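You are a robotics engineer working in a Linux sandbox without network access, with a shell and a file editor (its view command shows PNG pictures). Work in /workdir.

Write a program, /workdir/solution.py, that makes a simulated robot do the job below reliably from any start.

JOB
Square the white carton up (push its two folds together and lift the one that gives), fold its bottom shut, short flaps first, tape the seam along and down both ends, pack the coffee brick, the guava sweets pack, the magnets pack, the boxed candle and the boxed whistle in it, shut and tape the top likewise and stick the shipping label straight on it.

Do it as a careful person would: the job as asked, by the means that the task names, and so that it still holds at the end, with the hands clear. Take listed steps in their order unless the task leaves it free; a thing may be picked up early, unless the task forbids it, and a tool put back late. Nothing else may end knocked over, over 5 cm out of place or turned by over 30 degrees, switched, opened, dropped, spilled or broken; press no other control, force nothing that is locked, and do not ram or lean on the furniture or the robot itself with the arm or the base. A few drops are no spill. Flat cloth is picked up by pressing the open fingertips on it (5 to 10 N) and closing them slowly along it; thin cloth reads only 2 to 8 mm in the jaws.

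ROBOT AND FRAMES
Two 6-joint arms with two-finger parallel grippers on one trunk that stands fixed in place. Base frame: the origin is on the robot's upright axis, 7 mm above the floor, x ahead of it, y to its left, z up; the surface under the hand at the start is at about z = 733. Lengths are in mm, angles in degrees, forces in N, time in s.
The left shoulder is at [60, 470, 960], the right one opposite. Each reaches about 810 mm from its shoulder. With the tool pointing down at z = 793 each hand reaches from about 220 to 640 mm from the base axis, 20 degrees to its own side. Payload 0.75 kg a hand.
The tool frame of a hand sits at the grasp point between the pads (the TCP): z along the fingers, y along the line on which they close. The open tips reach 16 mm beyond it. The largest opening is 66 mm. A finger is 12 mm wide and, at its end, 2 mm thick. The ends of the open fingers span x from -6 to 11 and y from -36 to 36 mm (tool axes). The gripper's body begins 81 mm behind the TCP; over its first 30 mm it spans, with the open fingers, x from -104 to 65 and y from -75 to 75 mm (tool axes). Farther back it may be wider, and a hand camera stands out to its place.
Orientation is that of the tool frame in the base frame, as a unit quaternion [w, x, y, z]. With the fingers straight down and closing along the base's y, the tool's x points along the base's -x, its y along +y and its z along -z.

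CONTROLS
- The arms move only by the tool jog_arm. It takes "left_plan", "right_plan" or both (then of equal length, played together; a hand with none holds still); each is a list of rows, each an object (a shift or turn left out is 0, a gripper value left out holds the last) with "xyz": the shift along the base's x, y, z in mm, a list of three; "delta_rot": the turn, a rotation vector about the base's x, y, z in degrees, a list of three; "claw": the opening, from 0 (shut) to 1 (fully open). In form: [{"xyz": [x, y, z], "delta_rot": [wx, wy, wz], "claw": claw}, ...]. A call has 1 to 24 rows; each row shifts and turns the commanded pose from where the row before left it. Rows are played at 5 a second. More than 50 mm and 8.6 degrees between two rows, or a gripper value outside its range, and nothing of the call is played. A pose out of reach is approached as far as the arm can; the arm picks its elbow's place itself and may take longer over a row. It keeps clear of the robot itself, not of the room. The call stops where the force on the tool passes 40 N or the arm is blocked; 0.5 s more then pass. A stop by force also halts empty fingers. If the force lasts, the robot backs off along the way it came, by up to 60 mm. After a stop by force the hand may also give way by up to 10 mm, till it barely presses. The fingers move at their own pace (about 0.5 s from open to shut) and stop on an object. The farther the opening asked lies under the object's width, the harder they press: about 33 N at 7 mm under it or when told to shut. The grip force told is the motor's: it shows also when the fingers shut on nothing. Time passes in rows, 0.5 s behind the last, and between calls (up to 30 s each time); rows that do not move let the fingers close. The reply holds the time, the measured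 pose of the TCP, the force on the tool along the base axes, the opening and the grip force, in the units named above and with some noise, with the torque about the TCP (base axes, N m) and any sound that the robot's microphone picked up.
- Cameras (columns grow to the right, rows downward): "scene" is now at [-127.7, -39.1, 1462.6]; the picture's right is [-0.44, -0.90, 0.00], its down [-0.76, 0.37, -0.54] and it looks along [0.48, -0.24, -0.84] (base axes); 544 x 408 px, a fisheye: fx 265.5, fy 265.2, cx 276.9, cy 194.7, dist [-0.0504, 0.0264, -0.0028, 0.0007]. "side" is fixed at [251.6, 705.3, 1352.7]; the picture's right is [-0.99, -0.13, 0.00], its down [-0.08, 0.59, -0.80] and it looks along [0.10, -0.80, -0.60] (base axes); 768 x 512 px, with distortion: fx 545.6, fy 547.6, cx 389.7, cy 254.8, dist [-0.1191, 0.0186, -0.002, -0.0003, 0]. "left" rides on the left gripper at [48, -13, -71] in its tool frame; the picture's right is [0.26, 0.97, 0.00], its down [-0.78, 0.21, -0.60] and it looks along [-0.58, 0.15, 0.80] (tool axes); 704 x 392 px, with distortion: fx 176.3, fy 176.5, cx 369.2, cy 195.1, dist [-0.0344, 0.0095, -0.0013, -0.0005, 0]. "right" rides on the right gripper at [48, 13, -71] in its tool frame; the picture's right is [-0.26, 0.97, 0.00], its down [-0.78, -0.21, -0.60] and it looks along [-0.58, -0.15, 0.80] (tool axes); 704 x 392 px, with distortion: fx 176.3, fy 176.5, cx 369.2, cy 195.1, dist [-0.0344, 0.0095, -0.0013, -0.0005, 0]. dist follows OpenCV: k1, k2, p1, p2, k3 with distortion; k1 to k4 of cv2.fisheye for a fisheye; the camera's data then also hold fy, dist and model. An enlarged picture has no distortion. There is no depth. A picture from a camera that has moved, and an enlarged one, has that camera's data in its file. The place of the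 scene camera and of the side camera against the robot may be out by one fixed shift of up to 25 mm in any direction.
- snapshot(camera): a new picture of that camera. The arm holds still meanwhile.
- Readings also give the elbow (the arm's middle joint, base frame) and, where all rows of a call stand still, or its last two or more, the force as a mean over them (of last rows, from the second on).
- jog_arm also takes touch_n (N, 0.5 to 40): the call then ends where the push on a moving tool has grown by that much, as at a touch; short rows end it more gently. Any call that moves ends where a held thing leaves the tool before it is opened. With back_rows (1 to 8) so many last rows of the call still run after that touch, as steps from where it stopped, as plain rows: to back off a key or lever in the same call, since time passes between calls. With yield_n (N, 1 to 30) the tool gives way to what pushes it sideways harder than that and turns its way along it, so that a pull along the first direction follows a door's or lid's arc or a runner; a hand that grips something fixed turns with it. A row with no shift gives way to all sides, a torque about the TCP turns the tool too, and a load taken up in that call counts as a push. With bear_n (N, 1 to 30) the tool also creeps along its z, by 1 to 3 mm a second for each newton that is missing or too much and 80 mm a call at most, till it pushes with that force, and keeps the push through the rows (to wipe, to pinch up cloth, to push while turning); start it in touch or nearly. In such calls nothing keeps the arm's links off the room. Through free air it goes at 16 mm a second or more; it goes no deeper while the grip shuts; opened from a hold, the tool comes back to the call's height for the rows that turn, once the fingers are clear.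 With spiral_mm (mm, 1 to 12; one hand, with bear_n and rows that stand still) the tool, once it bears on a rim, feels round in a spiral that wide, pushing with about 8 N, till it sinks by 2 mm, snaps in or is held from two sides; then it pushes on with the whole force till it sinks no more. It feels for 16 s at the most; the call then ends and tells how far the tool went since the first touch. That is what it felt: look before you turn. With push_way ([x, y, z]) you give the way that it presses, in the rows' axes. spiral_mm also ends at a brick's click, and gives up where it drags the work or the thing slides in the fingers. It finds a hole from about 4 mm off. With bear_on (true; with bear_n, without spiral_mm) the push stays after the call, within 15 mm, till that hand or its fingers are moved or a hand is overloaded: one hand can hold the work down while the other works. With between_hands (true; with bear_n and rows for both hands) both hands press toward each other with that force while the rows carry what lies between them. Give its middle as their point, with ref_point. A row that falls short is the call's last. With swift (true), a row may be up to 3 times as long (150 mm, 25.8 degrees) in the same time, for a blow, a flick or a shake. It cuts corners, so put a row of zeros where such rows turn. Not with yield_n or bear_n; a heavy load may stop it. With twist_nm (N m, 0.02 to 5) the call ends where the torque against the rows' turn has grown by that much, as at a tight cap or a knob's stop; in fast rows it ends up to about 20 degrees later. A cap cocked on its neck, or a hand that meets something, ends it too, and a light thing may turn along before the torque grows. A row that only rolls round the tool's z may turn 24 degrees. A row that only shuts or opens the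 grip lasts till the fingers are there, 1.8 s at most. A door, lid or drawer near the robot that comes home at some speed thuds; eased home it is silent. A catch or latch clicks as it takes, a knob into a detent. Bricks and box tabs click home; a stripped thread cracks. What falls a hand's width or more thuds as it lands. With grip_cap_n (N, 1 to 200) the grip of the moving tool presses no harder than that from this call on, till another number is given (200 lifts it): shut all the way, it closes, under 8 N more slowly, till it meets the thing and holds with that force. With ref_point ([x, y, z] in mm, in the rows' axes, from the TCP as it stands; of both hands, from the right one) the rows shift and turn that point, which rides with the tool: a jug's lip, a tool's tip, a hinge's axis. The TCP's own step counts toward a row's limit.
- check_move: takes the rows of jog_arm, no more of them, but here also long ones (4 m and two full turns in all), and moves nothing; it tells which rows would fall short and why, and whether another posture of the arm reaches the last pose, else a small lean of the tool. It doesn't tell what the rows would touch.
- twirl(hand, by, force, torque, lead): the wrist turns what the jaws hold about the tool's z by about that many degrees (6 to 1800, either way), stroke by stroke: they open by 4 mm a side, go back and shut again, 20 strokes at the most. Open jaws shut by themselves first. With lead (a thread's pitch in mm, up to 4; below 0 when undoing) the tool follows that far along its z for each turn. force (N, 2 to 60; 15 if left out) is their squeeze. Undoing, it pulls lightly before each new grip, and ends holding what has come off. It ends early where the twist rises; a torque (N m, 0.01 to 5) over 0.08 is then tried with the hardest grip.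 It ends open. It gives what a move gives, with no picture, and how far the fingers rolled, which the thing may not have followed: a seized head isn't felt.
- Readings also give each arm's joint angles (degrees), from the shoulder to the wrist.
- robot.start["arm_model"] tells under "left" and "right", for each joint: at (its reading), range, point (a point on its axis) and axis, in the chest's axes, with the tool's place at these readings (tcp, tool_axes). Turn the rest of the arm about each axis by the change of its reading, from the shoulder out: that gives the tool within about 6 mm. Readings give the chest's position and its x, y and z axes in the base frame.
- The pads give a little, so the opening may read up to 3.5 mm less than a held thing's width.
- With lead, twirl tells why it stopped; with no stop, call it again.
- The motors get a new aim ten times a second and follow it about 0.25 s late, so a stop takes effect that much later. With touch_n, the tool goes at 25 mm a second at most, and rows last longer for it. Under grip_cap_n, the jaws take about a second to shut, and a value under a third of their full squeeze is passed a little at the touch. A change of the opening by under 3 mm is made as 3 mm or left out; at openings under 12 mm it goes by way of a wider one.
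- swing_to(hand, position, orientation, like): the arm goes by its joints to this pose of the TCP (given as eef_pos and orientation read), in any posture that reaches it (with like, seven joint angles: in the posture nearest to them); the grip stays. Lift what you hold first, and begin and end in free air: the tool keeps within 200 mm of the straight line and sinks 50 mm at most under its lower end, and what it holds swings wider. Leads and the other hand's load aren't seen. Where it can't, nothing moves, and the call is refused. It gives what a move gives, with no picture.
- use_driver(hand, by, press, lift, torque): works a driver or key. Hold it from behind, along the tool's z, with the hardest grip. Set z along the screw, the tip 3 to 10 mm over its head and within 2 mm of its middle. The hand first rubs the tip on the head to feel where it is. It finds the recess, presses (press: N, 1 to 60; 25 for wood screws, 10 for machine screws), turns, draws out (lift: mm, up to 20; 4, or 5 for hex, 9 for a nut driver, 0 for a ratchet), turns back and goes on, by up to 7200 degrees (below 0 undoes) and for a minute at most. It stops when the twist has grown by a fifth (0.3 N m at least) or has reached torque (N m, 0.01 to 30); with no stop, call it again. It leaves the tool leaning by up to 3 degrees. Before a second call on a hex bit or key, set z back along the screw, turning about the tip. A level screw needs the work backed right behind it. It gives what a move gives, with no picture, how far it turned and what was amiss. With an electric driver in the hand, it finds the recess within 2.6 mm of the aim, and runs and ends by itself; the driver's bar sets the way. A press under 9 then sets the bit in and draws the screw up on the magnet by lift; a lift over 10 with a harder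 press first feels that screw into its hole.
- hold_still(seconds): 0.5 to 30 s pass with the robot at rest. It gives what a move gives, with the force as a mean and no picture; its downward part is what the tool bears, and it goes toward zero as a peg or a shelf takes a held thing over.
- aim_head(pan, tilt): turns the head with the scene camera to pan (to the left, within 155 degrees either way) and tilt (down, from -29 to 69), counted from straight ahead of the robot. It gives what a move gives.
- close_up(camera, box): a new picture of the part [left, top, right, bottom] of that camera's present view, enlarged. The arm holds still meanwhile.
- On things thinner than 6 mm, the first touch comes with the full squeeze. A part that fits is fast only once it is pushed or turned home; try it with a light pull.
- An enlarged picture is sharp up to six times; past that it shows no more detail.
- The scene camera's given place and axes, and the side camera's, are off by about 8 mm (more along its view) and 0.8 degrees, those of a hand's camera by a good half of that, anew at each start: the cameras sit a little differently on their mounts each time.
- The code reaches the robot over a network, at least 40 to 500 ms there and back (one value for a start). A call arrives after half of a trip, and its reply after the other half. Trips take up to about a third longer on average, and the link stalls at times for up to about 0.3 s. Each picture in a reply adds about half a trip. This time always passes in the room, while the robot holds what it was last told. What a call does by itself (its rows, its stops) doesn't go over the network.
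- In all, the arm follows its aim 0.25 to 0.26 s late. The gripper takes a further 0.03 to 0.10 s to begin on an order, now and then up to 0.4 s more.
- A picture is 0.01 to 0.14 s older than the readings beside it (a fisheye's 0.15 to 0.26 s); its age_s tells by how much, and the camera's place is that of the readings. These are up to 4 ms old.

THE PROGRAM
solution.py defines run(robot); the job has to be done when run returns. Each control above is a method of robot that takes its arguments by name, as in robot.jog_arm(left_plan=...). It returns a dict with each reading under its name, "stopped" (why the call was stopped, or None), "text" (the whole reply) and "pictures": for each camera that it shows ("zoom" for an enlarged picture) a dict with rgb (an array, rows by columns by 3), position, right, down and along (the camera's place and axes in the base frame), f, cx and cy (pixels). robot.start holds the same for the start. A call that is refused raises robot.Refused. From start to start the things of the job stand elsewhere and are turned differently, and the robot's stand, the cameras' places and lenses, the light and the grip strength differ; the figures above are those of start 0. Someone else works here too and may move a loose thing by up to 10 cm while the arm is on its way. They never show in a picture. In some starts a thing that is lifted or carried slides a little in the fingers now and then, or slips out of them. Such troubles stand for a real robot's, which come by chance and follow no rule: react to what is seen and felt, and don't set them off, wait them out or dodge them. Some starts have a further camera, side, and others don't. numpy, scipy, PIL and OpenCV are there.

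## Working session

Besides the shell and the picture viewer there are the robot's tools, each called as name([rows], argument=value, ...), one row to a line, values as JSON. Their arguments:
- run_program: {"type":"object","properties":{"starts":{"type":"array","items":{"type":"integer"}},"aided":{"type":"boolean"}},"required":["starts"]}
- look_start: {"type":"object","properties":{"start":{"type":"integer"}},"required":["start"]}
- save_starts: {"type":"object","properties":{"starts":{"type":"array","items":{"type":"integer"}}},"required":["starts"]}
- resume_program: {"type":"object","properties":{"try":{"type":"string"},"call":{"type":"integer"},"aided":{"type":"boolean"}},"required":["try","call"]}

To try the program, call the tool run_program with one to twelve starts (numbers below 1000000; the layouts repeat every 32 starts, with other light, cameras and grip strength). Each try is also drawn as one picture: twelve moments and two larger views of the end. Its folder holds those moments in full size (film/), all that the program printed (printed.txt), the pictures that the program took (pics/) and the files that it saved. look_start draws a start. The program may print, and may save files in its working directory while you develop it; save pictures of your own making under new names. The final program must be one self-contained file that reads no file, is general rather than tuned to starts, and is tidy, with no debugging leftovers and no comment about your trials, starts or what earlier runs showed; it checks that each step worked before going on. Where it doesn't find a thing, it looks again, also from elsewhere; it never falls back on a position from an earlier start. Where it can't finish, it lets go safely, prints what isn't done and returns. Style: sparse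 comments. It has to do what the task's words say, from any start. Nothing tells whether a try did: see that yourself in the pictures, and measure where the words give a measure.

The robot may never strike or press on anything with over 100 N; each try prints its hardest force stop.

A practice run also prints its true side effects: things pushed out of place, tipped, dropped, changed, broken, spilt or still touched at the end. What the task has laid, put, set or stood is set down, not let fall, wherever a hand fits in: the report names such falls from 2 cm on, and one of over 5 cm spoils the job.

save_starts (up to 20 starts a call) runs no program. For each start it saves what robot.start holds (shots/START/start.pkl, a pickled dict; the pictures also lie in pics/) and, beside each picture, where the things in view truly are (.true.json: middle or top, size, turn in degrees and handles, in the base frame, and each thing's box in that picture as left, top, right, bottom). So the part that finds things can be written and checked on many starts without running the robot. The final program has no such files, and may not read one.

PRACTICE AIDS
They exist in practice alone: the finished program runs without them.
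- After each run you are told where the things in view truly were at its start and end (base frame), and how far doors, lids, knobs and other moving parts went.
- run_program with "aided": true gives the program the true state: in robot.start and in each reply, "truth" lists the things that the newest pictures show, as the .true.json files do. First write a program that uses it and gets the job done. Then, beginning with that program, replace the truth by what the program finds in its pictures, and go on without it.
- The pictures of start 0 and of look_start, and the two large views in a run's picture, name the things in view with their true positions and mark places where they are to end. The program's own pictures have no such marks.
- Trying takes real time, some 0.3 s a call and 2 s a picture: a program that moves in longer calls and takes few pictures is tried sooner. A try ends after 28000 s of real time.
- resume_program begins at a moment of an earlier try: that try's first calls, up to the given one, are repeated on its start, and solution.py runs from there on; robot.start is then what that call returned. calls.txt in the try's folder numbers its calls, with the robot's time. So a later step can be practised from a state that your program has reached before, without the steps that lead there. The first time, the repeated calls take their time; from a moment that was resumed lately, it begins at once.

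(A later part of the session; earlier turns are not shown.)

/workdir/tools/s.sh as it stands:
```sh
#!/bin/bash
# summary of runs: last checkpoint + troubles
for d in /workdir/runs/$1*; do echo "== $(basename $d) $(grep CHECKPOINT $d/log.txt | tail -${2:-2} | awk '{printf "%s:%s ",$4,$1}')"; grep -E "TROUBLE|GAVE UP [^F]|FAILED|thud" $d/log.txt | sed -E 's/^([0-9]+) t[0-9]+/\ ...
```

run_program(starts=[4,29,19], aided=true)

```text
start 4: the program ran to its end; ended at 229 s after 147 calls; force stops 0; side effects: none; picture: runs/089_start4/film.png
truly, at the start (base frame, mm): white carton middle [412.0, 122.0, 751.0], turned -87.0 degrees; coffee brick middle [292.0, 342.0, 767.0], turned -87.0 degrees; white carton inside top [368.0, 120.0, 837.0], turned -87.0 degrees; guava sweets pack middle [397.0, 394.0, 764.0], turned 153.0 degrees; magnets pack middle [502.0, 347.0, 761.0], turned 97.0 degrees; boxed candle middle [602.0, 362.0, 768.0], turned 78.0 degrees; boxed whistle middle [617.0, 106.0, 766.0], turned 170.0 degrees; shipping label middle [637.0, -93.0, 824.0], turned -87.0 degrees; white carton left wall middle [411.0, 157.0, 757.0], turned to 2.0 degrees (shut 90.0, open 0.0); white carton left top flap middle [501.0, 161.0, 757.0], turned to 0.0 degrees (shut 90.0, open 0.0); white carton left bottom flap middle [321.0, 153.0, 757.0], turned to 0.0 degrees (shut 90.0, open 0.0); white carton front top flap middle [506.0, 126.0, 751.0], turned to 0.0 degrees (shut 90.0, open 0.0); white carton front bottom flap middle [319.0, 118.0, 751.0], turned to 0.0 degrees (shut 90.0, open 0.0); red tape gun middle [471.0, -307.0, 778.0], turned 13.0 degrees; leaflet middle [807.0, 215.0, 881.0], turned -87.0 degrees
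truly, at the end (base frame, mm): white carton middle [406.0, 105.0, 751.0], turned -93.0 degrees; coffee brick middle [292.0, 342.0, 767.0], turned -87.0 degrees; white carton inside top [362.0, 107.0, 838.0], turned -93.0 degrees; guava sweets pack middle [397.0, 394.0, 764.0], turned 153.0 degrees; magnets pack middle [502.0, 347.0, 761.0], turned 97.0 degrees; boxed candle middle [602.0, 362.0, 768.0], turned 78.0 degrees; boxed whistle middle [617.0, 106.0, 766.0], turned 170.0 degrees; shipping label middle [637.0, -93.0, 824.0], turned -87.0 degrees; white carton left wall middle [412.0, 220.0, 838.0], turned to 85.5 degrees (shut 90.0, open 0.0); white carton left bottom flap middle [333.0, 194.0, 836.0], turned to 44.2 degrees (shut 90.0, open 0.0); red tape gun middle [471.0, -307.0, 778.0], turned 13.0 degrees; white carton back bottom flap middle [313.0, 96.0, 925.0], turned to 0.0 degrees (shut 90.0, open 0.0); white carton left top flap middle [502.0, 216.0, 837.0], turned to 0.0 degrees (shut 90.0, open 0.0)
truly, parts that move: white carton left wall turns from 90 (shut) to 0 (open) degrees: 2 at the start, 2 to 96.6 on the way, 85.5 at the end; white carton left top flap turns from 90 (shut) to 0 (open) degrees: 0 at the start, 0 to 0 on the way, 0 at the end; white carton left bottom flap turns from 90 (shut) to 0 (open) degrees: 0 at the start, 0 to 89.6 on the way, 44.2 at the end; white carton front top flap turns from 90 (shut) to 0 (open) degrees: 0 at the start, 0 to 0 on the way, 0 at the end; white carton front bottom flap turns from 90 (shut) to 0 (open) degrees: 0 at the start, 0 to 0.1 on the way, 0.1 at the end; white carton right wall turns from 90 (shut) to 0 (open) degrees: 2 at the start, 2 to 96.6 on the way, 85.5 at the end; white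 carton right bottom flap turns from 90 (shut) to 0 (open) degrees: -0 at the start, -0 to -0 on the way, 0 at the end; white carton back wall turns from 90 (shut) to 0 (open) degrees: 178 at the start, 83.4 to 178 on the way, 94.5 at the end
Failed('the boxed whistle is not to be seen')

start 29: the program ran to its end; ended at 1032 s after 550 calls; force stops 0; side effects: order gun is still touched; picture: runs/089_start29/film.png
truly, at the start (base frame, mm): white carton middle [438.0, 77.0, 751.0], turned -111.0 degrees; coffee brick middle [246.0, 283.0, 767.0], turned -76.0 degrees; white carton inside top [397.0, 93.0, 838.0], turned -111.0 degrees; guava sweets pack middle [327.0, 433.0, 764.0], turned 104.0 degrees; magnets pack middle [354.0, 306.0, 761.0], turned 115.0 degrees; boxed candle middle [458.0, 441.0, 768.0], turned -100.0 degrees; boxed whistle middle [653.0, 172.0, 766.0], turned -25.0 degrees; shipping label middle [633.0, -91.0, 824.0], turned -85.0 degrees; white carton back wall middle [376.0, -82.0, 761.0], turned to 178.0 degrees (shut 90.0, open 0.0); white carton back bottom flap middle [289.0, -47.0, 761.0], turned to 0.0 degrees (shut 90.0, open 0.0); white carton right bottom flap middle [280.0, -82.0, 754.0], turned to -0.0 degrees (shut 90.0, open 0.0); white carton front bottom flap middle [351.0, 111.0, 751.0], turned to 0.0 degrees (shut 90.0, open 0.0); white carton back top flap middle [464.0, -116.0, 761.0], turned to 0.0 degrees (shut 90.0, open 0.0); white carton left bottom flap middle [367.0, 142.0, 758.0], turned to 0.0 degrees (shut 90.0, open 0.0); white carton left wall middle [451.0, 109.0, 758.0], turned to 2.0 degrees (shut 90.0, open 0.0); white carton front top flap middle [526.0, 42.0, 751.0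], turned to 0.0 degrees (shut 90.0, open 0.0)
truly, at the end (base frame, mm): white carton middle [429.0, -122.0, 802.0], turned -74.0 degrees; coffee brick middle [370.0, -83.0, 774.0], turned 110.0 degrees; white carton inside top [346.0, -146.0, 757.0], turned -74.0 degrees; guava sweets pack middle [399.0, -191.0, 771.0], turned -75.0 degrees; magnets pack middle [368.0, -82.0, 804.0], turned 110.0 degrees; boxed candle middle [298.0, -105.0, 775.0], turned -74.0 degrees; boxed whistle middle [327.0, -195.0, 773.0], turned -73.0 degrees; shipping label middle [633.0, -91.0, 824.0], turned -85.0 degrees; red tape gun middle [393.0, 88.0, 982.0], turned 132.0 degrees; white carton left top flap middle [326.0, -73.0, 849.0], turned to 88.8 degrees (shut 90.0, open 0.0); white carton left wall middle [313.0, -32.0, 802.0], turned to 87.7 degrees (shut 90.0, open 0.0); white carton front top flap middle [399.0, -131.0, 882.0], turned to 46.7 degrees (shut 90.0, open 0.0); white carton back top flap middle [294.0, -167.0, 882.0], turned to 45.6 degrees (shut 90.0, open 0.0); white carton left bottom flap middle [326.0, -73.0, 755.0], turned to 89.7 degrees (shut 90.0, open 0.0); white carton front bottom flap middle [388.0, -134.0, 751.0], turned to 90.0 degrees (shut 90.0, open 0.0); white carton right top flap middle [367.0, -225.0, 849.0], turned to 88.8 degrees (shut 90.0, open 0.0)
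truly, parts that move: white carton back wall turns from 90 (shut) to 0 (open) degrees: 178 at the start, 85.1 to 178 on the way, 92.3 at the end; white carton back bottom flap turns from 90 (shut) to 0 (open) degrees: 0 at the start, -1.1 to 90.2 on the way, 90 at the end; white carton right bottom flap turns from 90 (shut) to 0 (open) degrees: -0 at the start, -0 to 125.5 on the way, 89.7 at the end; white carton front bottom flap turns from 90 (shut) to 0 (open) degrees: 0 at the start, -3 to 90.3 on the way, 90 at the end; white carton back top flap turns from 90 (shut) to 0 (open) degrees: 0 at the start, -0.6 to 89.8 on the way, 45.6 at the end; white carton left bottom flap turns from 90 (shut) to 0 (open) degrees: 0 at the start, 0 to 94.8 on the way, 89.7 at the end; white carton left wall turns from 90 (shut) to 0 (open) degrees: 2 at the start, 2 to 94.9 on the way, 87.7 at the end; white carton front top flap turns from 90 (shut) to 0 (open) degrees: 0 at the start, -1.5 to 90.3 on the way, 46.7 at the end
Failed('the label is not to be seen')

start 19: the program ran to its end; ended at 619 s after 342 calls; force stops 0; side effects: order gun is still touched; picture: runs/089_start19/film.png
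truly, at the start (base frame, mm): white carton middle [434.0, 76.0, 750.0], turned -78.0 degrees; coffee brick middle [260.0, 247.0, 766.0], turned -95.0 degrees; white carton inside top [390.0, 67.0, 837.0], turned -78.0 degrees; guava sweets pack middle [376.0, 397.0, 763.0], turned 126.0 degrees; magnets pack middle [559.0, 414.0, 760.0], turned 133.0 degrees; boxed candle middle [474.0, 308.0, 767.0], turned 11.0 degrees; boxed whistle middle [365.0, 279.0, 765.0], turned -151.0 degrees; shipping label middle [674.0, -162.0, 823.0], turned -71.0 degrees; white carton back bottom flap middle [378.0, -110.0, 760.0], turned to 0.0 degrees (shut 90.0, open 0.0); white carton front bottom flap middle [342.0, 56.0, 750.0], turned to 0.0 degrees (shut 90.0, open 0.0); white carton left bottom flap middle [338.0, 91.0, 757.0], turned to 0.0 degrees (shut 90.0, open 0.0); white carton back wall middle [470.0, -90.0, 760.0], turned to 178.0 degrees (shut 90.0, open 0.0); white carton left wall middle [426.0, 110.0, 757.0], turned to 2.0 degrees (shut 90.0, open 0.0); white carton back top flap middle [561.0, -70.0, 760.0], turned to 0.0 degrees (shut 90.0, open 0.0); white carton front top flap middle [525.0, 96.0, 750.0], turned to 0.0 degrees (shut 90.0, open 0.0); white carton left top flap middle [514.0, 129.0, 757.0], turned to 0.0 degrees (shut 90.0, open 0.0)
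truly, at the end (base frame, mm): white carton middle [203.0, 55.0, 885.0], turned -84.0 degrees; coffee brick middle [260.0, 247.0, 766.0], turned -95.0 degrees; white carton inside top [290.0, 64.0, 929.0], turned -84.0 degrees; guava sweets pack middle [376.0, 429.0, 763.0], turned 138.0 degrees; magnets pack middle [559.0, 414.0, 760.0], turned 133.0 degrees; boxed candle middle [480.0, 339.0, 767.0], turned -9.0 degrees; boxed whistle middle [389.0, 355.0, 765.0], turned 173.0 degrees; shipping label middle [674.0, -162.0, 823.0], turned -71.0 degrees; red tape gun middle [366.0, -235.0, 1078.0], turned -65.0 degrees; white carton right bottom flap middle [299.0, -15.0, 933.0], turned to 87.6 degrees (shut 90.0, open 0.0); white carton back bottom flap middle [346.0, 68.0, 966.0], turned to 45.6 degrees (shut 90.0, open 0.0); white carton front bottom flap middle [237.0, 59.0, 962.0], turned to 52.1 degrees (shut 90.0, open 0.0); white carton back wall middle [376.0, 72.0, 885.0], turned to 90.8 degrees (shut 90.0, open 0.0); white carton left wall middle [277.0, 184.0, 885.0], turned to 89.2 degrees (shut 90.0, open 0.0); white carton left bottom flap middle [281.0, 142.0, 933.0], turned to 88.0 degrees (shut 90.0, open 0.0); white carton back top flap middle [375.0, 72.0, 791.0], turned to 1.3 degrees (shut 90.0, open 0.0)
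truly, parts that move: white carton back bottom flap turns from 90 (shut) to 0 (open) degrees: 0 at the start, -1.1 to 89.4 on the way, 45.6 at the end; white carton front bottom flap turns from 90 (shut) to 0 (open) degrees: 0 at the start, -2.1 to 90.1 on the way, 52.1 at the end; white carton left bottom flap turns from 90 (shut) to 0 (open) degrees: 0 at the start, 0 to 95 on the way, 88 at the end; white carton back wall turns from 90 (shut) to 0 (open) degrees: 178 at the start, 83.3 to 178 on the way, 90.8 at the end; white carton left wall turns from 90 (shut) to 0 (open) degrees: 2 at the start, 2 to 96.7 on the way, 89.2 at the end; white carton back top flap turns from 90 (shut) to 0 (open) degrees: 0 at the start, 0 to 1.3 on the way, 1.3 at the end; white carton front top flap turns from 90 (shut) to 0 (open) degrees: 0 at the start, -0.1 to 1 on the way, 0.2 at the end; white carton left top flap turns from 90 (shut) to 0 (open) degrees: 0 at the start, 0 to 0 on the way, 0 at the end
Failed('the right arm does not reach')
```

```bash
cd /workdir && tools/s.sh 089 5; grep -A1 -E "^[0-9]+:" /tmp/dry.txt | grep squar | sed 's/\(\.[0-9]\)[0-9]*/\1/g'; grep -A12 "^18:" /tmp/dry.txt | grep slide
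```

```text
== 089_start19 survey:45 room:46 square:211 stand:221 fold1:253 
85 the right arm does not reach open_carton>square_up>swing_up>stroke>__init__:267
143 see_carton 66/149! FAILED
143 the carton is not to be seen open_carton>square_up>see_carton:1276
313 stopped in row 16 (right hand): the arm was blocked tape_seam>lay_tape>roll>line:370
334 the right arm does not reach tape_seam>lay_tape>fly:1215
342 the right arm does not reach tape_seam>lay_tape>fly:1215
== 089_start29 tape1:276 back1:285 flip:304 pack:431 fold2:477 
84 see_carton 55/139! FAILED
84 the carton is not to be seen open_carton>square_up>see_carton:1276
311 see_thing 0/85! FAILED
311 the coffee brick is not to be seen fill>pack_one>pick>see_thing:1308
509 stopped in row 6 (right hand): the arm was blocked tape_seam>lay_tape>fly>travel:804
533 see_label 9/9! 0/20! 0/40! 0/0! 0/52! 0/107! 0/78! FAILED
533 the label is not to be seen recover>look_round>see_label:1294
== 089_start4 survey:44 room:45 square:90 
91 out of reach stand_up>carry>fly>travel:795
125 see_thing 0/0! 0/27! 0/0! 0/36! 12/13! 6/15! 0/32! FAILED
125 the boxed whistle is not to be seen recover>look_round>see_thing:1308
147 see_thing 0/0! 0/27! 0/0! 0/36! 12/13! 5/19! 0/36! FAILED
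147 the boxed whistle is not to be seen recover>look_round>see_thing:1308
{'squaring': (378, -60, 74), 'work': (345, -170, 103.7), 'packing': (375, 39.0, 97)}
{'squaring': (384, 20, 82), 'work': (315, -140, 108.0), 'packing': (335, 15.0, 97)}
{'squaring': (416, 0, 78), 'work': (355, -160, 105.1), 'packing': (345, 21.0, 97)}
18: 47c room+2 FAIL square: Failed('the carton does not come to its place') open_carton:5>bring:156
{'squaring': (366, -200, 78), 'work': (375, -140, 108.0), 'packing': (375, 39.0, 97)}
28: 107c room+5 room 15s FAIL square: Failed('the left arm does not reach') open_carton:6>square_up:71 ['boxed whistle']
{'squaring': (378, -200, 74), 'work': (365, -140, 108.0), 'packing': (395, 51.0, 97)}
27 t0 plan slide [('right', (np.float64(13.992730491055458), (0, 315, 10)))]
35 t0 plan slide [('right', (np.float64(15.0), (0, 315, 10)))]
41 t0 plan slide [('right', (np.float64(15.0), (0, 315, 10)))]
```

```bash
cd /workdir && ls && wc -l src/*.py exp/*.py tools/*
```

```text
exp
old
pics
runs
shots
solution.py
src
start0
tools
view
   122 src/a_geometry.py
   278 src/b_arm.py
    82 src/c_camera.py
   156 src/d_calib.py
   207 src/e_room.py
   160 src/f_fit.py
   102 src/g_sight.py
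    49 src/l_places.py
   189 src/m_job.py
   112 src/n_square.py
   156 src/o_carry.py
    92 src/p_flaps.py
   176 src/r_tape.py
   187 src/s_pack.py
    76 src/t_label.py
    69 src/u_main.py
     6 exp/full.py
    96 exp/harness.py
    74 exp/lib1.py
    12 exp/probe.py
     8 tools/build.py
    38 tools/cal.py
     2 tools/d.sh
     8 tools/dry.py
    25 tools/dryall.py
    20 tools/fake.py
    18 tools/fmap.py
    11 tools/kp.py
     3 tools/l.sh
     4 tools/last.sh
    17 tools/layouts.py
    51 tools/load.py
    14 tools/mkjobs.py
    17 tools/mont.py
     5 tools/multi.sh
     3 tools/s.sh
     4 tools/sub.py
     5 tools/tr.py
     7 tools/truth.py
    24 tools/vis.py
    25 tools/wmap.py
  2710 total
```

```bash
cd /workdir && cat src/a_geometry.py src/b_arm.py src/c_camera.py
```

```text
"""Square up, tape, pack, close and label a carton with two soft arms. Units: mm, degrees, N."""
import itertools
from contextlib import suppress
from functools import partial

import cv2
import numpy as np
from scipy.ndimage import map_coordinates
from scipy.optimize import least_squares
from scipy.spatial.transform import Rotation

# ---------------------------------------------------------------- geometry

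X, Y, Z = np.eye(3)
DOWN = np.diag([-1.0, 1.0, -1.0])
norm = np.linalg.norm


class Failed(Exception):
    pass


def vec(*values):
    return np.array(values, float)


def unit(v):
    return np.asarray(v, float) / norm(v)


def sin(a):
    return np.sin(np.radians(a))


def cos(a):
    return np.cos(np.radians(a))


def atan2(y, x):
    return np.degrees(np.arctan2(y, x))


def acos(c):
    return np.degrees(np.arccos(np.clip(c, -1, 1)))


def wrap(a, period=360):
    return (a + period / 2) % period - period / 2


def turning(i, j, a):
    """Turns axis i toward axis j, by one angle or by each of an array."""
    R = np.zeros(np.shape(a) + (3, 3))
    R[..., i, i] = R[..., j, j] = cos(a)
    R[..., j, i] = sin(a)
    R[..., i, j] = -R[..., j, i]
    R[..., 3 - i - j, 3 - i - j] = 1
    return R


rx, ry, rz = partial(turning, 1, 2), partial(turning, 2, 0), partial(turning, 0, 1)


def rot(w):
    return cv2.Rodrigues(np.radians(np.asarray(w, float)))[0]


def rotvec(R):
    return np.degrees(cv2.Rodrigues(np.ascontiguousarray(R))[0][:, 0])


def pose(p=(0, 0, 0), R=None):
    T = np.eye(4)
    T[:3, 3] = p
    if R is not None:
        T[:3, :3] = R
    return T


def inv(T):
    return pose(-T[:3, :3].T @ T[:3, 3], T[:3, :3].T)


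def apply(T, points):
    return np.asarray(points, float) @ T[:3, :3].T + T[:3, 3]


def shifted(T, d):
    return pose(T[:3, 3] + d, T[:3, :3])


def nudged(T, x):
    return pose(T[:3, 3] + x[:3], rot(x[3:6]) @ T[:3, :3])


def offset(A, B):
    """The shift and turn that nudge pose A to pose B."""
    return np.r_[B[:3, 3] - A[:3, 3], rotvec(B[:3, :3] @ A[:3, :3].T)]


def axes(z, y):
    z = unit(z)
    x = unit(np.cross(y, z))
    return np.stack([x, np.cross(z, x), z], 1)


def heading(v):
    return atan2(v[1], v[0])


def between(A, B, step=25.0, turn=5.0):
    d = offset(A, B)
    n = int(max(norm(d[:3]) / step, norm(d[3:]) / turn)) + 1
    return [nudged(A, d * (i + 1) / n) for i in range(n)]


def through(poses, step=25.0, turn=5.0):
    return [T for A, B in zip(poses, poses[1:]) for T in between(A, B, step, turn)]


def box_corners(size):
    return np.array(list(itertools.product((-0.5, 0.5), repeat=3))) * size
# ---------------------------------------------------------------- arms

ELBOW = vec(59.55, 0, 300)
UPPER_ARM, FOREARM, HAND = norm(ELBOW), 300.0, 199.7
REACH = 594.0
JOINT_MIN = vec(-170, -100, 28, -171, -101, -171)
JOINT_MAX = vec(170, 67, 174, 171, 122, 171)
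DEAD_BAND = vec(0.16, 0.97, 0.42, 0.12, 0.2, 0.15)
STIFFNESS = vec(2.5, 4.5, 4.0, 1.2, 1.5, 0.4)  # N m per degree
TIP = 16.0
OPENING = 66.0


class Arm:
    """Kinematics of one arm. Poses and joints are true ones; the motors read them `error` short."""

    held = np.zeros((0, 4))
    opening = OPENING
    strain = 0
    bends = (1, -1)

    def __init__(self, name, reply):
        self.name = name
        self.side = 1 if name == "left" else -1
        self.shoulder = vec(60, 470 * self.side, 960)
        self.error = np.zeros(6)
        self.mount = np.zeros(6)
        self.lean = np.zeros(6)
        self.load = None
        self.read(reply)
        self.command = self.forward(self.q + self.sag(self.q))
        self.aim = self.q

    def read(self, reply):
        w, x, y, z = reply[self.name + "_orientation"]
        self.read_pose = pose(reply[self.name + "_eef_pos"], Rotation.from_quat([x, y, z, w]).as_matrix())
        q = np.delete(reply[self.name + "_joint angles"], 2)
        J = self.jacobian(q)[:3]
        miss = self.read_pose[:3, 3] - self.forward(q)[:3, 3]
        self.read_q = q + J.T @ np.linalg.solve(J @ J.T + np.eye(3), miss)
        self.width = reply[self.name + "_gripper_width"]
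        self.force = np.array(reply[self.name + "_force"])

    @property
    def q(self):
        return self.read_q + self.error

    @property
    def pose(self):
        return self.forward(self.q)

    @property
    def target(self):
        return self.forward(self.aim)

    def chain(self, q):
        s, q = -self.side, np.transpose(q)
        waist = rz(s * q[0])
        elbow = self.shoulder + waist @ ry(q[1]) @ ELBOW
        forearm = waist @ ry(q[1] + q[2]) @ rz(s * q[3])
        wrist = elbow + FOREARM * forearm[..., 2]
        T = np.zeros(q.shape[1:] + (4, 4)) + np.eye(4)
        T[..., :3, :3] = forearm @ ry(q[4]) @ rz(s * q[5])
        T[..., :3, 3] = wrist + HAND * T[..., :3, 2]
        return waist, elbow, forearm, wrist, T

    def forward(self, q):
        return self.chain(q)[4]

    def jacobian(self, q):
        """Shift (mm) and turn (degrees) of the tool for one degree of each joint."""
        waist, elbow, forearm, wrist, T = self.chain(q)
        s = -self.side
        about = np.array([s * Z, waist[:, 1], waist[:, 1], s * forearm[:, 2], forearm[:, 1], s * T[:3, 2]])
        levers = T[:3, 3] - np.array([self.shoulder, self.shoulder, elbow, wrist, wrist, wrist])
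        return np.c_[np.radians(np.cross(about, levers)), about].T

    def joints(self, poses, bend):
        """Joints for poses with the wrist bent one way, or None if one is out of reach."""
        s, T = -self.side, np.array(poses)
        w = T[:, :3, 3] - HAND * T[:, :3, 2] - self.shoulder
        d = norm(w, axis=1)
        if d.max() > REACH:
            return None
        slope = acos(w[:, 2] / d)
        lift = acos((UPPER_ARM**2 + d * d - FOREARM**2) / (2 * UPPER_ARM * d))
        drop = acos((FOREARM**2 + d * d - UPPER_ARM**2) / (2 * FOREARM * d))
        shoulder = slope - lift - atan2(ELBOW[0], ELBOW[2])
        M = np.moveaxis(ry(-slope - drop) @ rz(-heading(w.T)) @ T[:, :3, :3], 0, 2)
        q = np.stack([s * heading(w.T), shoulder, slope + drop - shoulder, s * atan2(bend * M[1, 2], bend * M[0, 2]),
                      bend * acos(M[2, 2]), s * atan2(bend * M[2, 1], -bend * M[2, 0])], 1)
        return q if self.allows(q) else None

    def allows(self, q):
        return np.all((q - self.error > JOINT_MIN) & (q - self.error < JOINT_MAX))

    def postures(self, T):
        return [q[0] for q in (self.joints([T], bend) for bend in self.bends) if q is not None]

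    def track(self, poses, q=None):
        """Joints along a path of poses, or None where the arm cannot follow it."""
        q = self.aim if q is None else q
        path = self.joints(poses, np.sign(q[4]))
        if path is None or np.abs(np.diff(path, axis=0, prepend=[q])).max() > 40 or np.abs(path[:, 4]).min() < 6:
            return None
        return path

    def sag(self, q):
        """How far the joints have to be sent on to bear the arm's own weight."""
        waist, elbow, _, wrist, T = self.chain(q)
        out = np.diff([self.shoulder, elbow, wrist, T[:3, 3]], axis=0) @ waist[:, 0] / 300
        lift = self.jacobian(q)[2]
        return vec(0, out @ [-0.9, -0.8, -0.15], out @ [0, -0.35, -0.2], 0.125 * lift[3], 0.065 * lift[4],
                   -0.25 * self.side * T[2, 1])

    def give(self, q, force, point=(0, 0, 0)):
        """How far the joints yield to a force that acts at a point of the tool."""
        lever = self.forward(q)[:3, :3] @ point
        J = self.jacobian(q)
        return (np.degrees(J[:3]).T @ force + J[3:].T @ np.cross(lever, force)) / 1000 / STIFFNESS

    def order(self, q, push):
        """The pose to command so that the joints come to q in spite of friction, load and push."""
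        strain = np.zeros(6)
        if self.load is not None:
            strain += self.give(q, self.load[0] * Z, self.load[1])
        if push is not None:
            strain += self.give(q, push[:3], push[3:])
        self.lean = np.clip(self.lean + (q + strain - self.aim - self.strain) / (0.1 if push is None else 0.2), -1, 1)
        self.aim, self.strain = q, strain
        return self.forward(q - self.error + self.sag(q) + strain + DEAD_BAND * self.lean)

    def learn(self, gain=0.7):
        """A miss in free air tells that the robot's commanded pose is not quite where it is taken to be."""
        self.command = nudged(self.command, gain * offset(self.target, self.pose))


class Stroke:
    """Joints for each row of a move, with the opening (mm) and the push (force, tool point) to go with them."""

    def __init__(self, arm, joints, width=None, push=None):
        if joints is None:
            raise Failed(f"the {arm.name} arm does not reach")
        self.arm, self.joints = arm, list(joints)
        self.widths = None if width is None else np.broadcast_to(width, len(self.joints))
        self.pushes = None if push is None else np.broadcast_to(push, (len(self.joints), 6))

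    def order(self, i):
        i = min(i, len(self.joints) - 1)
        T = self.arm.order(self.joints[i], None if self.pushes is None else self.pushes[i])
        return T, None if self.widths is None else self.widths[i]


def stroke(arm, poses, width=None, push=None):
    return Stroke(arm, arm.track(poses), width, push)


def pushing(force, point=(0, 0, TIP)):
    return np.r_[force, point]


class Body:
    """The robot with its two arms and its cameras."""

    def __init__(self, robot):
        self.robot = robot
        self.left, self.right = self.arms = Arm("left", robot.start), Arm("right", robot.start)
        self.head_error, self.balance = np.zeros(6), {}
        self.views = {name: Picture(data) for name, data in robot.start["pictures"].items()}
        self.on_tool = {arm.name: inv(arm.read_pose) @ self.views[arm.name].pose for arm in self.arms}

    def other(self, arm):
        return self.right if arm is self.left else self.left

    def call(self, control, **arguments):
        reply = getattr(self.robot, control)(**arguments)
        if "left_eef_pos" in reply:
            for arm in self.arms:
                arm.read(reply)
        return reply

    def play(self, *strokes, learn=True, **options):
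        """Plays strokes together and returns the sounds heard."""
        orders, heard = [], ""
        last = [s.arm.command for s in strokes]
        for i in range(max(len(s.joints) for s in strokes)):
            goals = [s.order(i) for s in strokes]
            steps = [offset(A, B) for A, (B, _) in zip(last, goals)]
            n = int(max(max(norm(d[:3]) / 48, norm(d[3:]) / 8.4) for d in steps)) + 1
            orders += [[(nudged(A, d * (k + 1) / n), w) for A, d, (_, w) in zip(last, steps, goals)] for k in range(n)]
            last = [B for B, _ in goals]
        orders.append(orders[-1])
        for first in range(0, len(orders), 24):
            plans = {s.arm.name + "_plan": [self.row(s.arm, *both[k]) for both in orders[first:first + 24]]
                     for k, s in enumerate(strokes)}
            reply = self.call("jog_arm", **plans, **options)
            self.check(reply, [s.arm for s in strokes])
            heard += "".join(line for line in reply["text"].splitlines() if line.startswith("heard"))
        for s in strokes:
            if learn and s.pushes is None:
                s.arm.learn()
        return heard

    @staticmethod
    def check(reply, arms):
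        if reply["stopped"] or "out of reach" in reply["text"]:
            for arm in arms:
                arm.command, arm.aim = arm.read_pose, arm.q
            raise Failed(f"a move was stopped: {reply['stopped'] or 'out of reach'}")

    @staticmethod
    def row(arm, T, width):
        d = offset(arm.command, T)
        arm.command = T
        row = {"xyz": d[:3].tolist(), "delta_rot": d[3:].tolist()}
        if width is not None:
            arm.opening = width
            row["claw"] = float(np.clip(width / OPENING, 0, 1))
        return row

    def swing(self, arm, q):
        """Takes the wrist through its straight position, which rows cannot do."""
        T = arm.command = arm.order(q, None)
        x, y, z, w = Rotation.from_matrix(T[:3, :3]).as_quat()
        reply = self.call("swing_to", hand=arm.name, position=T[:3, 3].tolist(), orientation=[w, x, y, z],
                          like=np.insert(q - arm.error, 2, 0).tolist())
        self.check(reply, [arm])

    def settle(self, *arms, within=1.5, tries=4):
        for _ in range(tries):
            off = [a for a in arms if norm(offset(a.pose, a.target) * [1, 1, 1, 2, 2, 2]) > within]
            if not off:
                break
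            self.play(*[Stroke(a, [a.aim]) for a in off])

    def touch_down(self, *arms):
        """Lowers hands that are just over something until they rest on it."""
        free = {a: a.force[2] for a in arms}
        for _ in range(8):
            moving = [a for a in arms if a.force[2] < free[a] + 7 and (a.pose - a.target)[2, 3] < 3.5]
            if not moving:
                break
            self.lines(*[(a, shifted(a.target, -2 * Z)) for a in moving], learn=False)

    def line(self, arm, *poses, step=25.0, turn=5.0, width=None, push=None, **options):
        return self.play(stroke(arm, through([arm.target, *poses], step, turn), width, push), **options)

    def lines(self, *goals, step=25.0, **options):
        return self.play(*[stroke(arm, between(arm.target, T, step)) for arm, T in goals], **options)

    def grip(self, arm, width, **options):
        arm.opening = width
        rows = [{"claw": float(np.clip(width / OPENING, 0, 1))}] * 3
        self.call("jog_arm", **{arm.name + "_plan": rows}, **options)

    def placed(self, camera, picture):
        """Puts a picture's camera where it truly is."""
        if camera == "scene":
            picture.pose = nudged(picture.read_pose, self.head_error)
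        else:
            arm = getattr(self, camera)
            picture.read_q = arm.read_q
            picture.pose = arm.pose @ nudged(self.on_tool[camera], arm.mount)
        return picture

    def snapshot(self, camera):
        self.views[camera] = Picture(self.call("snapshot", camera=camera)["pictures"][camera])
        return self.placed(camera, self.views[camera].copy())

    def close_up(self, camera, points):
        """An enlarged picture that holds these points."""
        view = self.placed(camera, self.views[camera].copy())
        size = vec(*view.rgb.shape[1::-1])
        uv = np.clip(view.project(points), 0, size)
        half = np.maximum(np.ptp(uv, axis=0) / 2, size / 12)
        middle = np.clip((uv.min(0) + uv.max(0)) / 2, half, size - half)
        box = [int(v) for v in np.r_[middle - half, middle + half]]
        return self.placed(camera, Picture(self.call("close_up", camera=camera, box=box)["pictures"]["zoom"]))
# ---------------------------------------------------------------- pictures


class Picture:
    def __init__(self, data):
        self.data = data
        self.rgb = np.ascontiguousarray(data["rgb"], np.uint8)
        self.focal = vec(data["f"], data.get("fy", data["f"]))
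        self.centre = vec(data["cx"], data["cy"])
        self.dist = data.get("dist")
        R = np.stack([data["right"], data["down"], data["along"]], 1)
        self.pose = self.read_pose = pose(data["position"], rot(rotvec(R)))
        self.read_q = None
        self.balanced = self.spheres = None
        self.boxes = []

    def copy(self):
        return Picture(self.data)

    @property
    def eye(self):
        return self.pose[:3, 3]

    def project(self, points, T=None):
        c = apply(inv(self.pose if T is None else T), points)
        depth = np.maximum(c[..., 2], 1e-3)
        x, y, k = c[..., 0] / depth, c[..., 1] / depth, self.dist
        r2 = x * x + y * y
        if k is not None and self.data.get("model") == "fisheye":
            r = np.sqrt(r2) + 1e-12
            t = np.arctan(r)
            scale = t * np.polyval([k[3], k[2], k[1], k[0], 1], t * t) / r
            x, y = x * scale, y * scale
        elif k is not None:
            r2 = np.minimum(r2, 9)
            scale = np.polyval([k[4], k[1], k[0], 1], r2)
            skew = 2 * (k[2] * np.clip(y, -3, 3) + k[3] * np.clip(x, -3, 3))
            x, y = x * (scale + skew) + k[3] * r2, y * (scale + skew) + k[2] * r2
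        return np.stack([x, y], -1) * self.focal + self.centre

    def on_level(self, uv, z, T=None):
        """Where the rays through pixels of an enlarged picture meet a level plane."""
        T = self.pose if T is None else T
        xy = (np.asarray(uv, float) - self.centre) / self.focal
        rays = np.concatenate([xy, np.ones_like(xy[..., :1])], -1) @ T[:3, :3].T
        return T[:3, 3] + rays * ((z - T[2, 3]) / rays[..., 2:])

    def hidden(self, points):
        """Which points lie behind the robot or another thing."""
        rays = points.reshape(-1, 3) - self.eye
        length = norm(rays, axis=1)[:, None]
        centres, radii = self.spheres[0] - self.eye, self.spheres[1]
        distance = norm(centres, axis=1)
        along = np.float32(rays / length) @ np.float32(centres.T)
        hidden = ((along > np.sqrt(np.abs(distance**2 - radii**2))) & (along + radii / 2 < length) & (distance > radii + 12)).any(1)
        for T, size in self.boxes:
            hidden |= block(size, "", piece=9999).hit(T, self.eye, rays)[0] < 0.995
        return hidden.reshape(points.shape[:-1])

    def sample(self, points, image=None):
        uv = np.clip(self.project(points), -1e4, 1e4).astype(np.float32)
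        return cv2.remap(self.rgb if image is None else image, uv[..., 0], uv[..., 1], cv2.INTER_CUBIC)


class Plan:
    """A grid on a level plane, for views from straight above."""

    def __init__(self, z, low=(100, -750), high=(860, 620), cell=1.5):
        self.z, self.low, self.cell = z, vec(*low), cell
        rows, columns = np.indices(np.int32((vec(*high) - low) / cell))
        self.points = self.point(rows, columns)

    def point(self, row, column):
        return np.stack([self.low[0] + row * self.cell, self.low[1] + column * self.cell, 0.0 * row + self.z], -1)


def blur(image, sigma):
    return cv2.GaussianBlur(image, (0, 0), sigma)


def hsv(rgb):
    return np.moveaxis(cv2.cvtColor(rgb, cv2.COLOR_RGB2HSV).astype(float), -1, 0)
```

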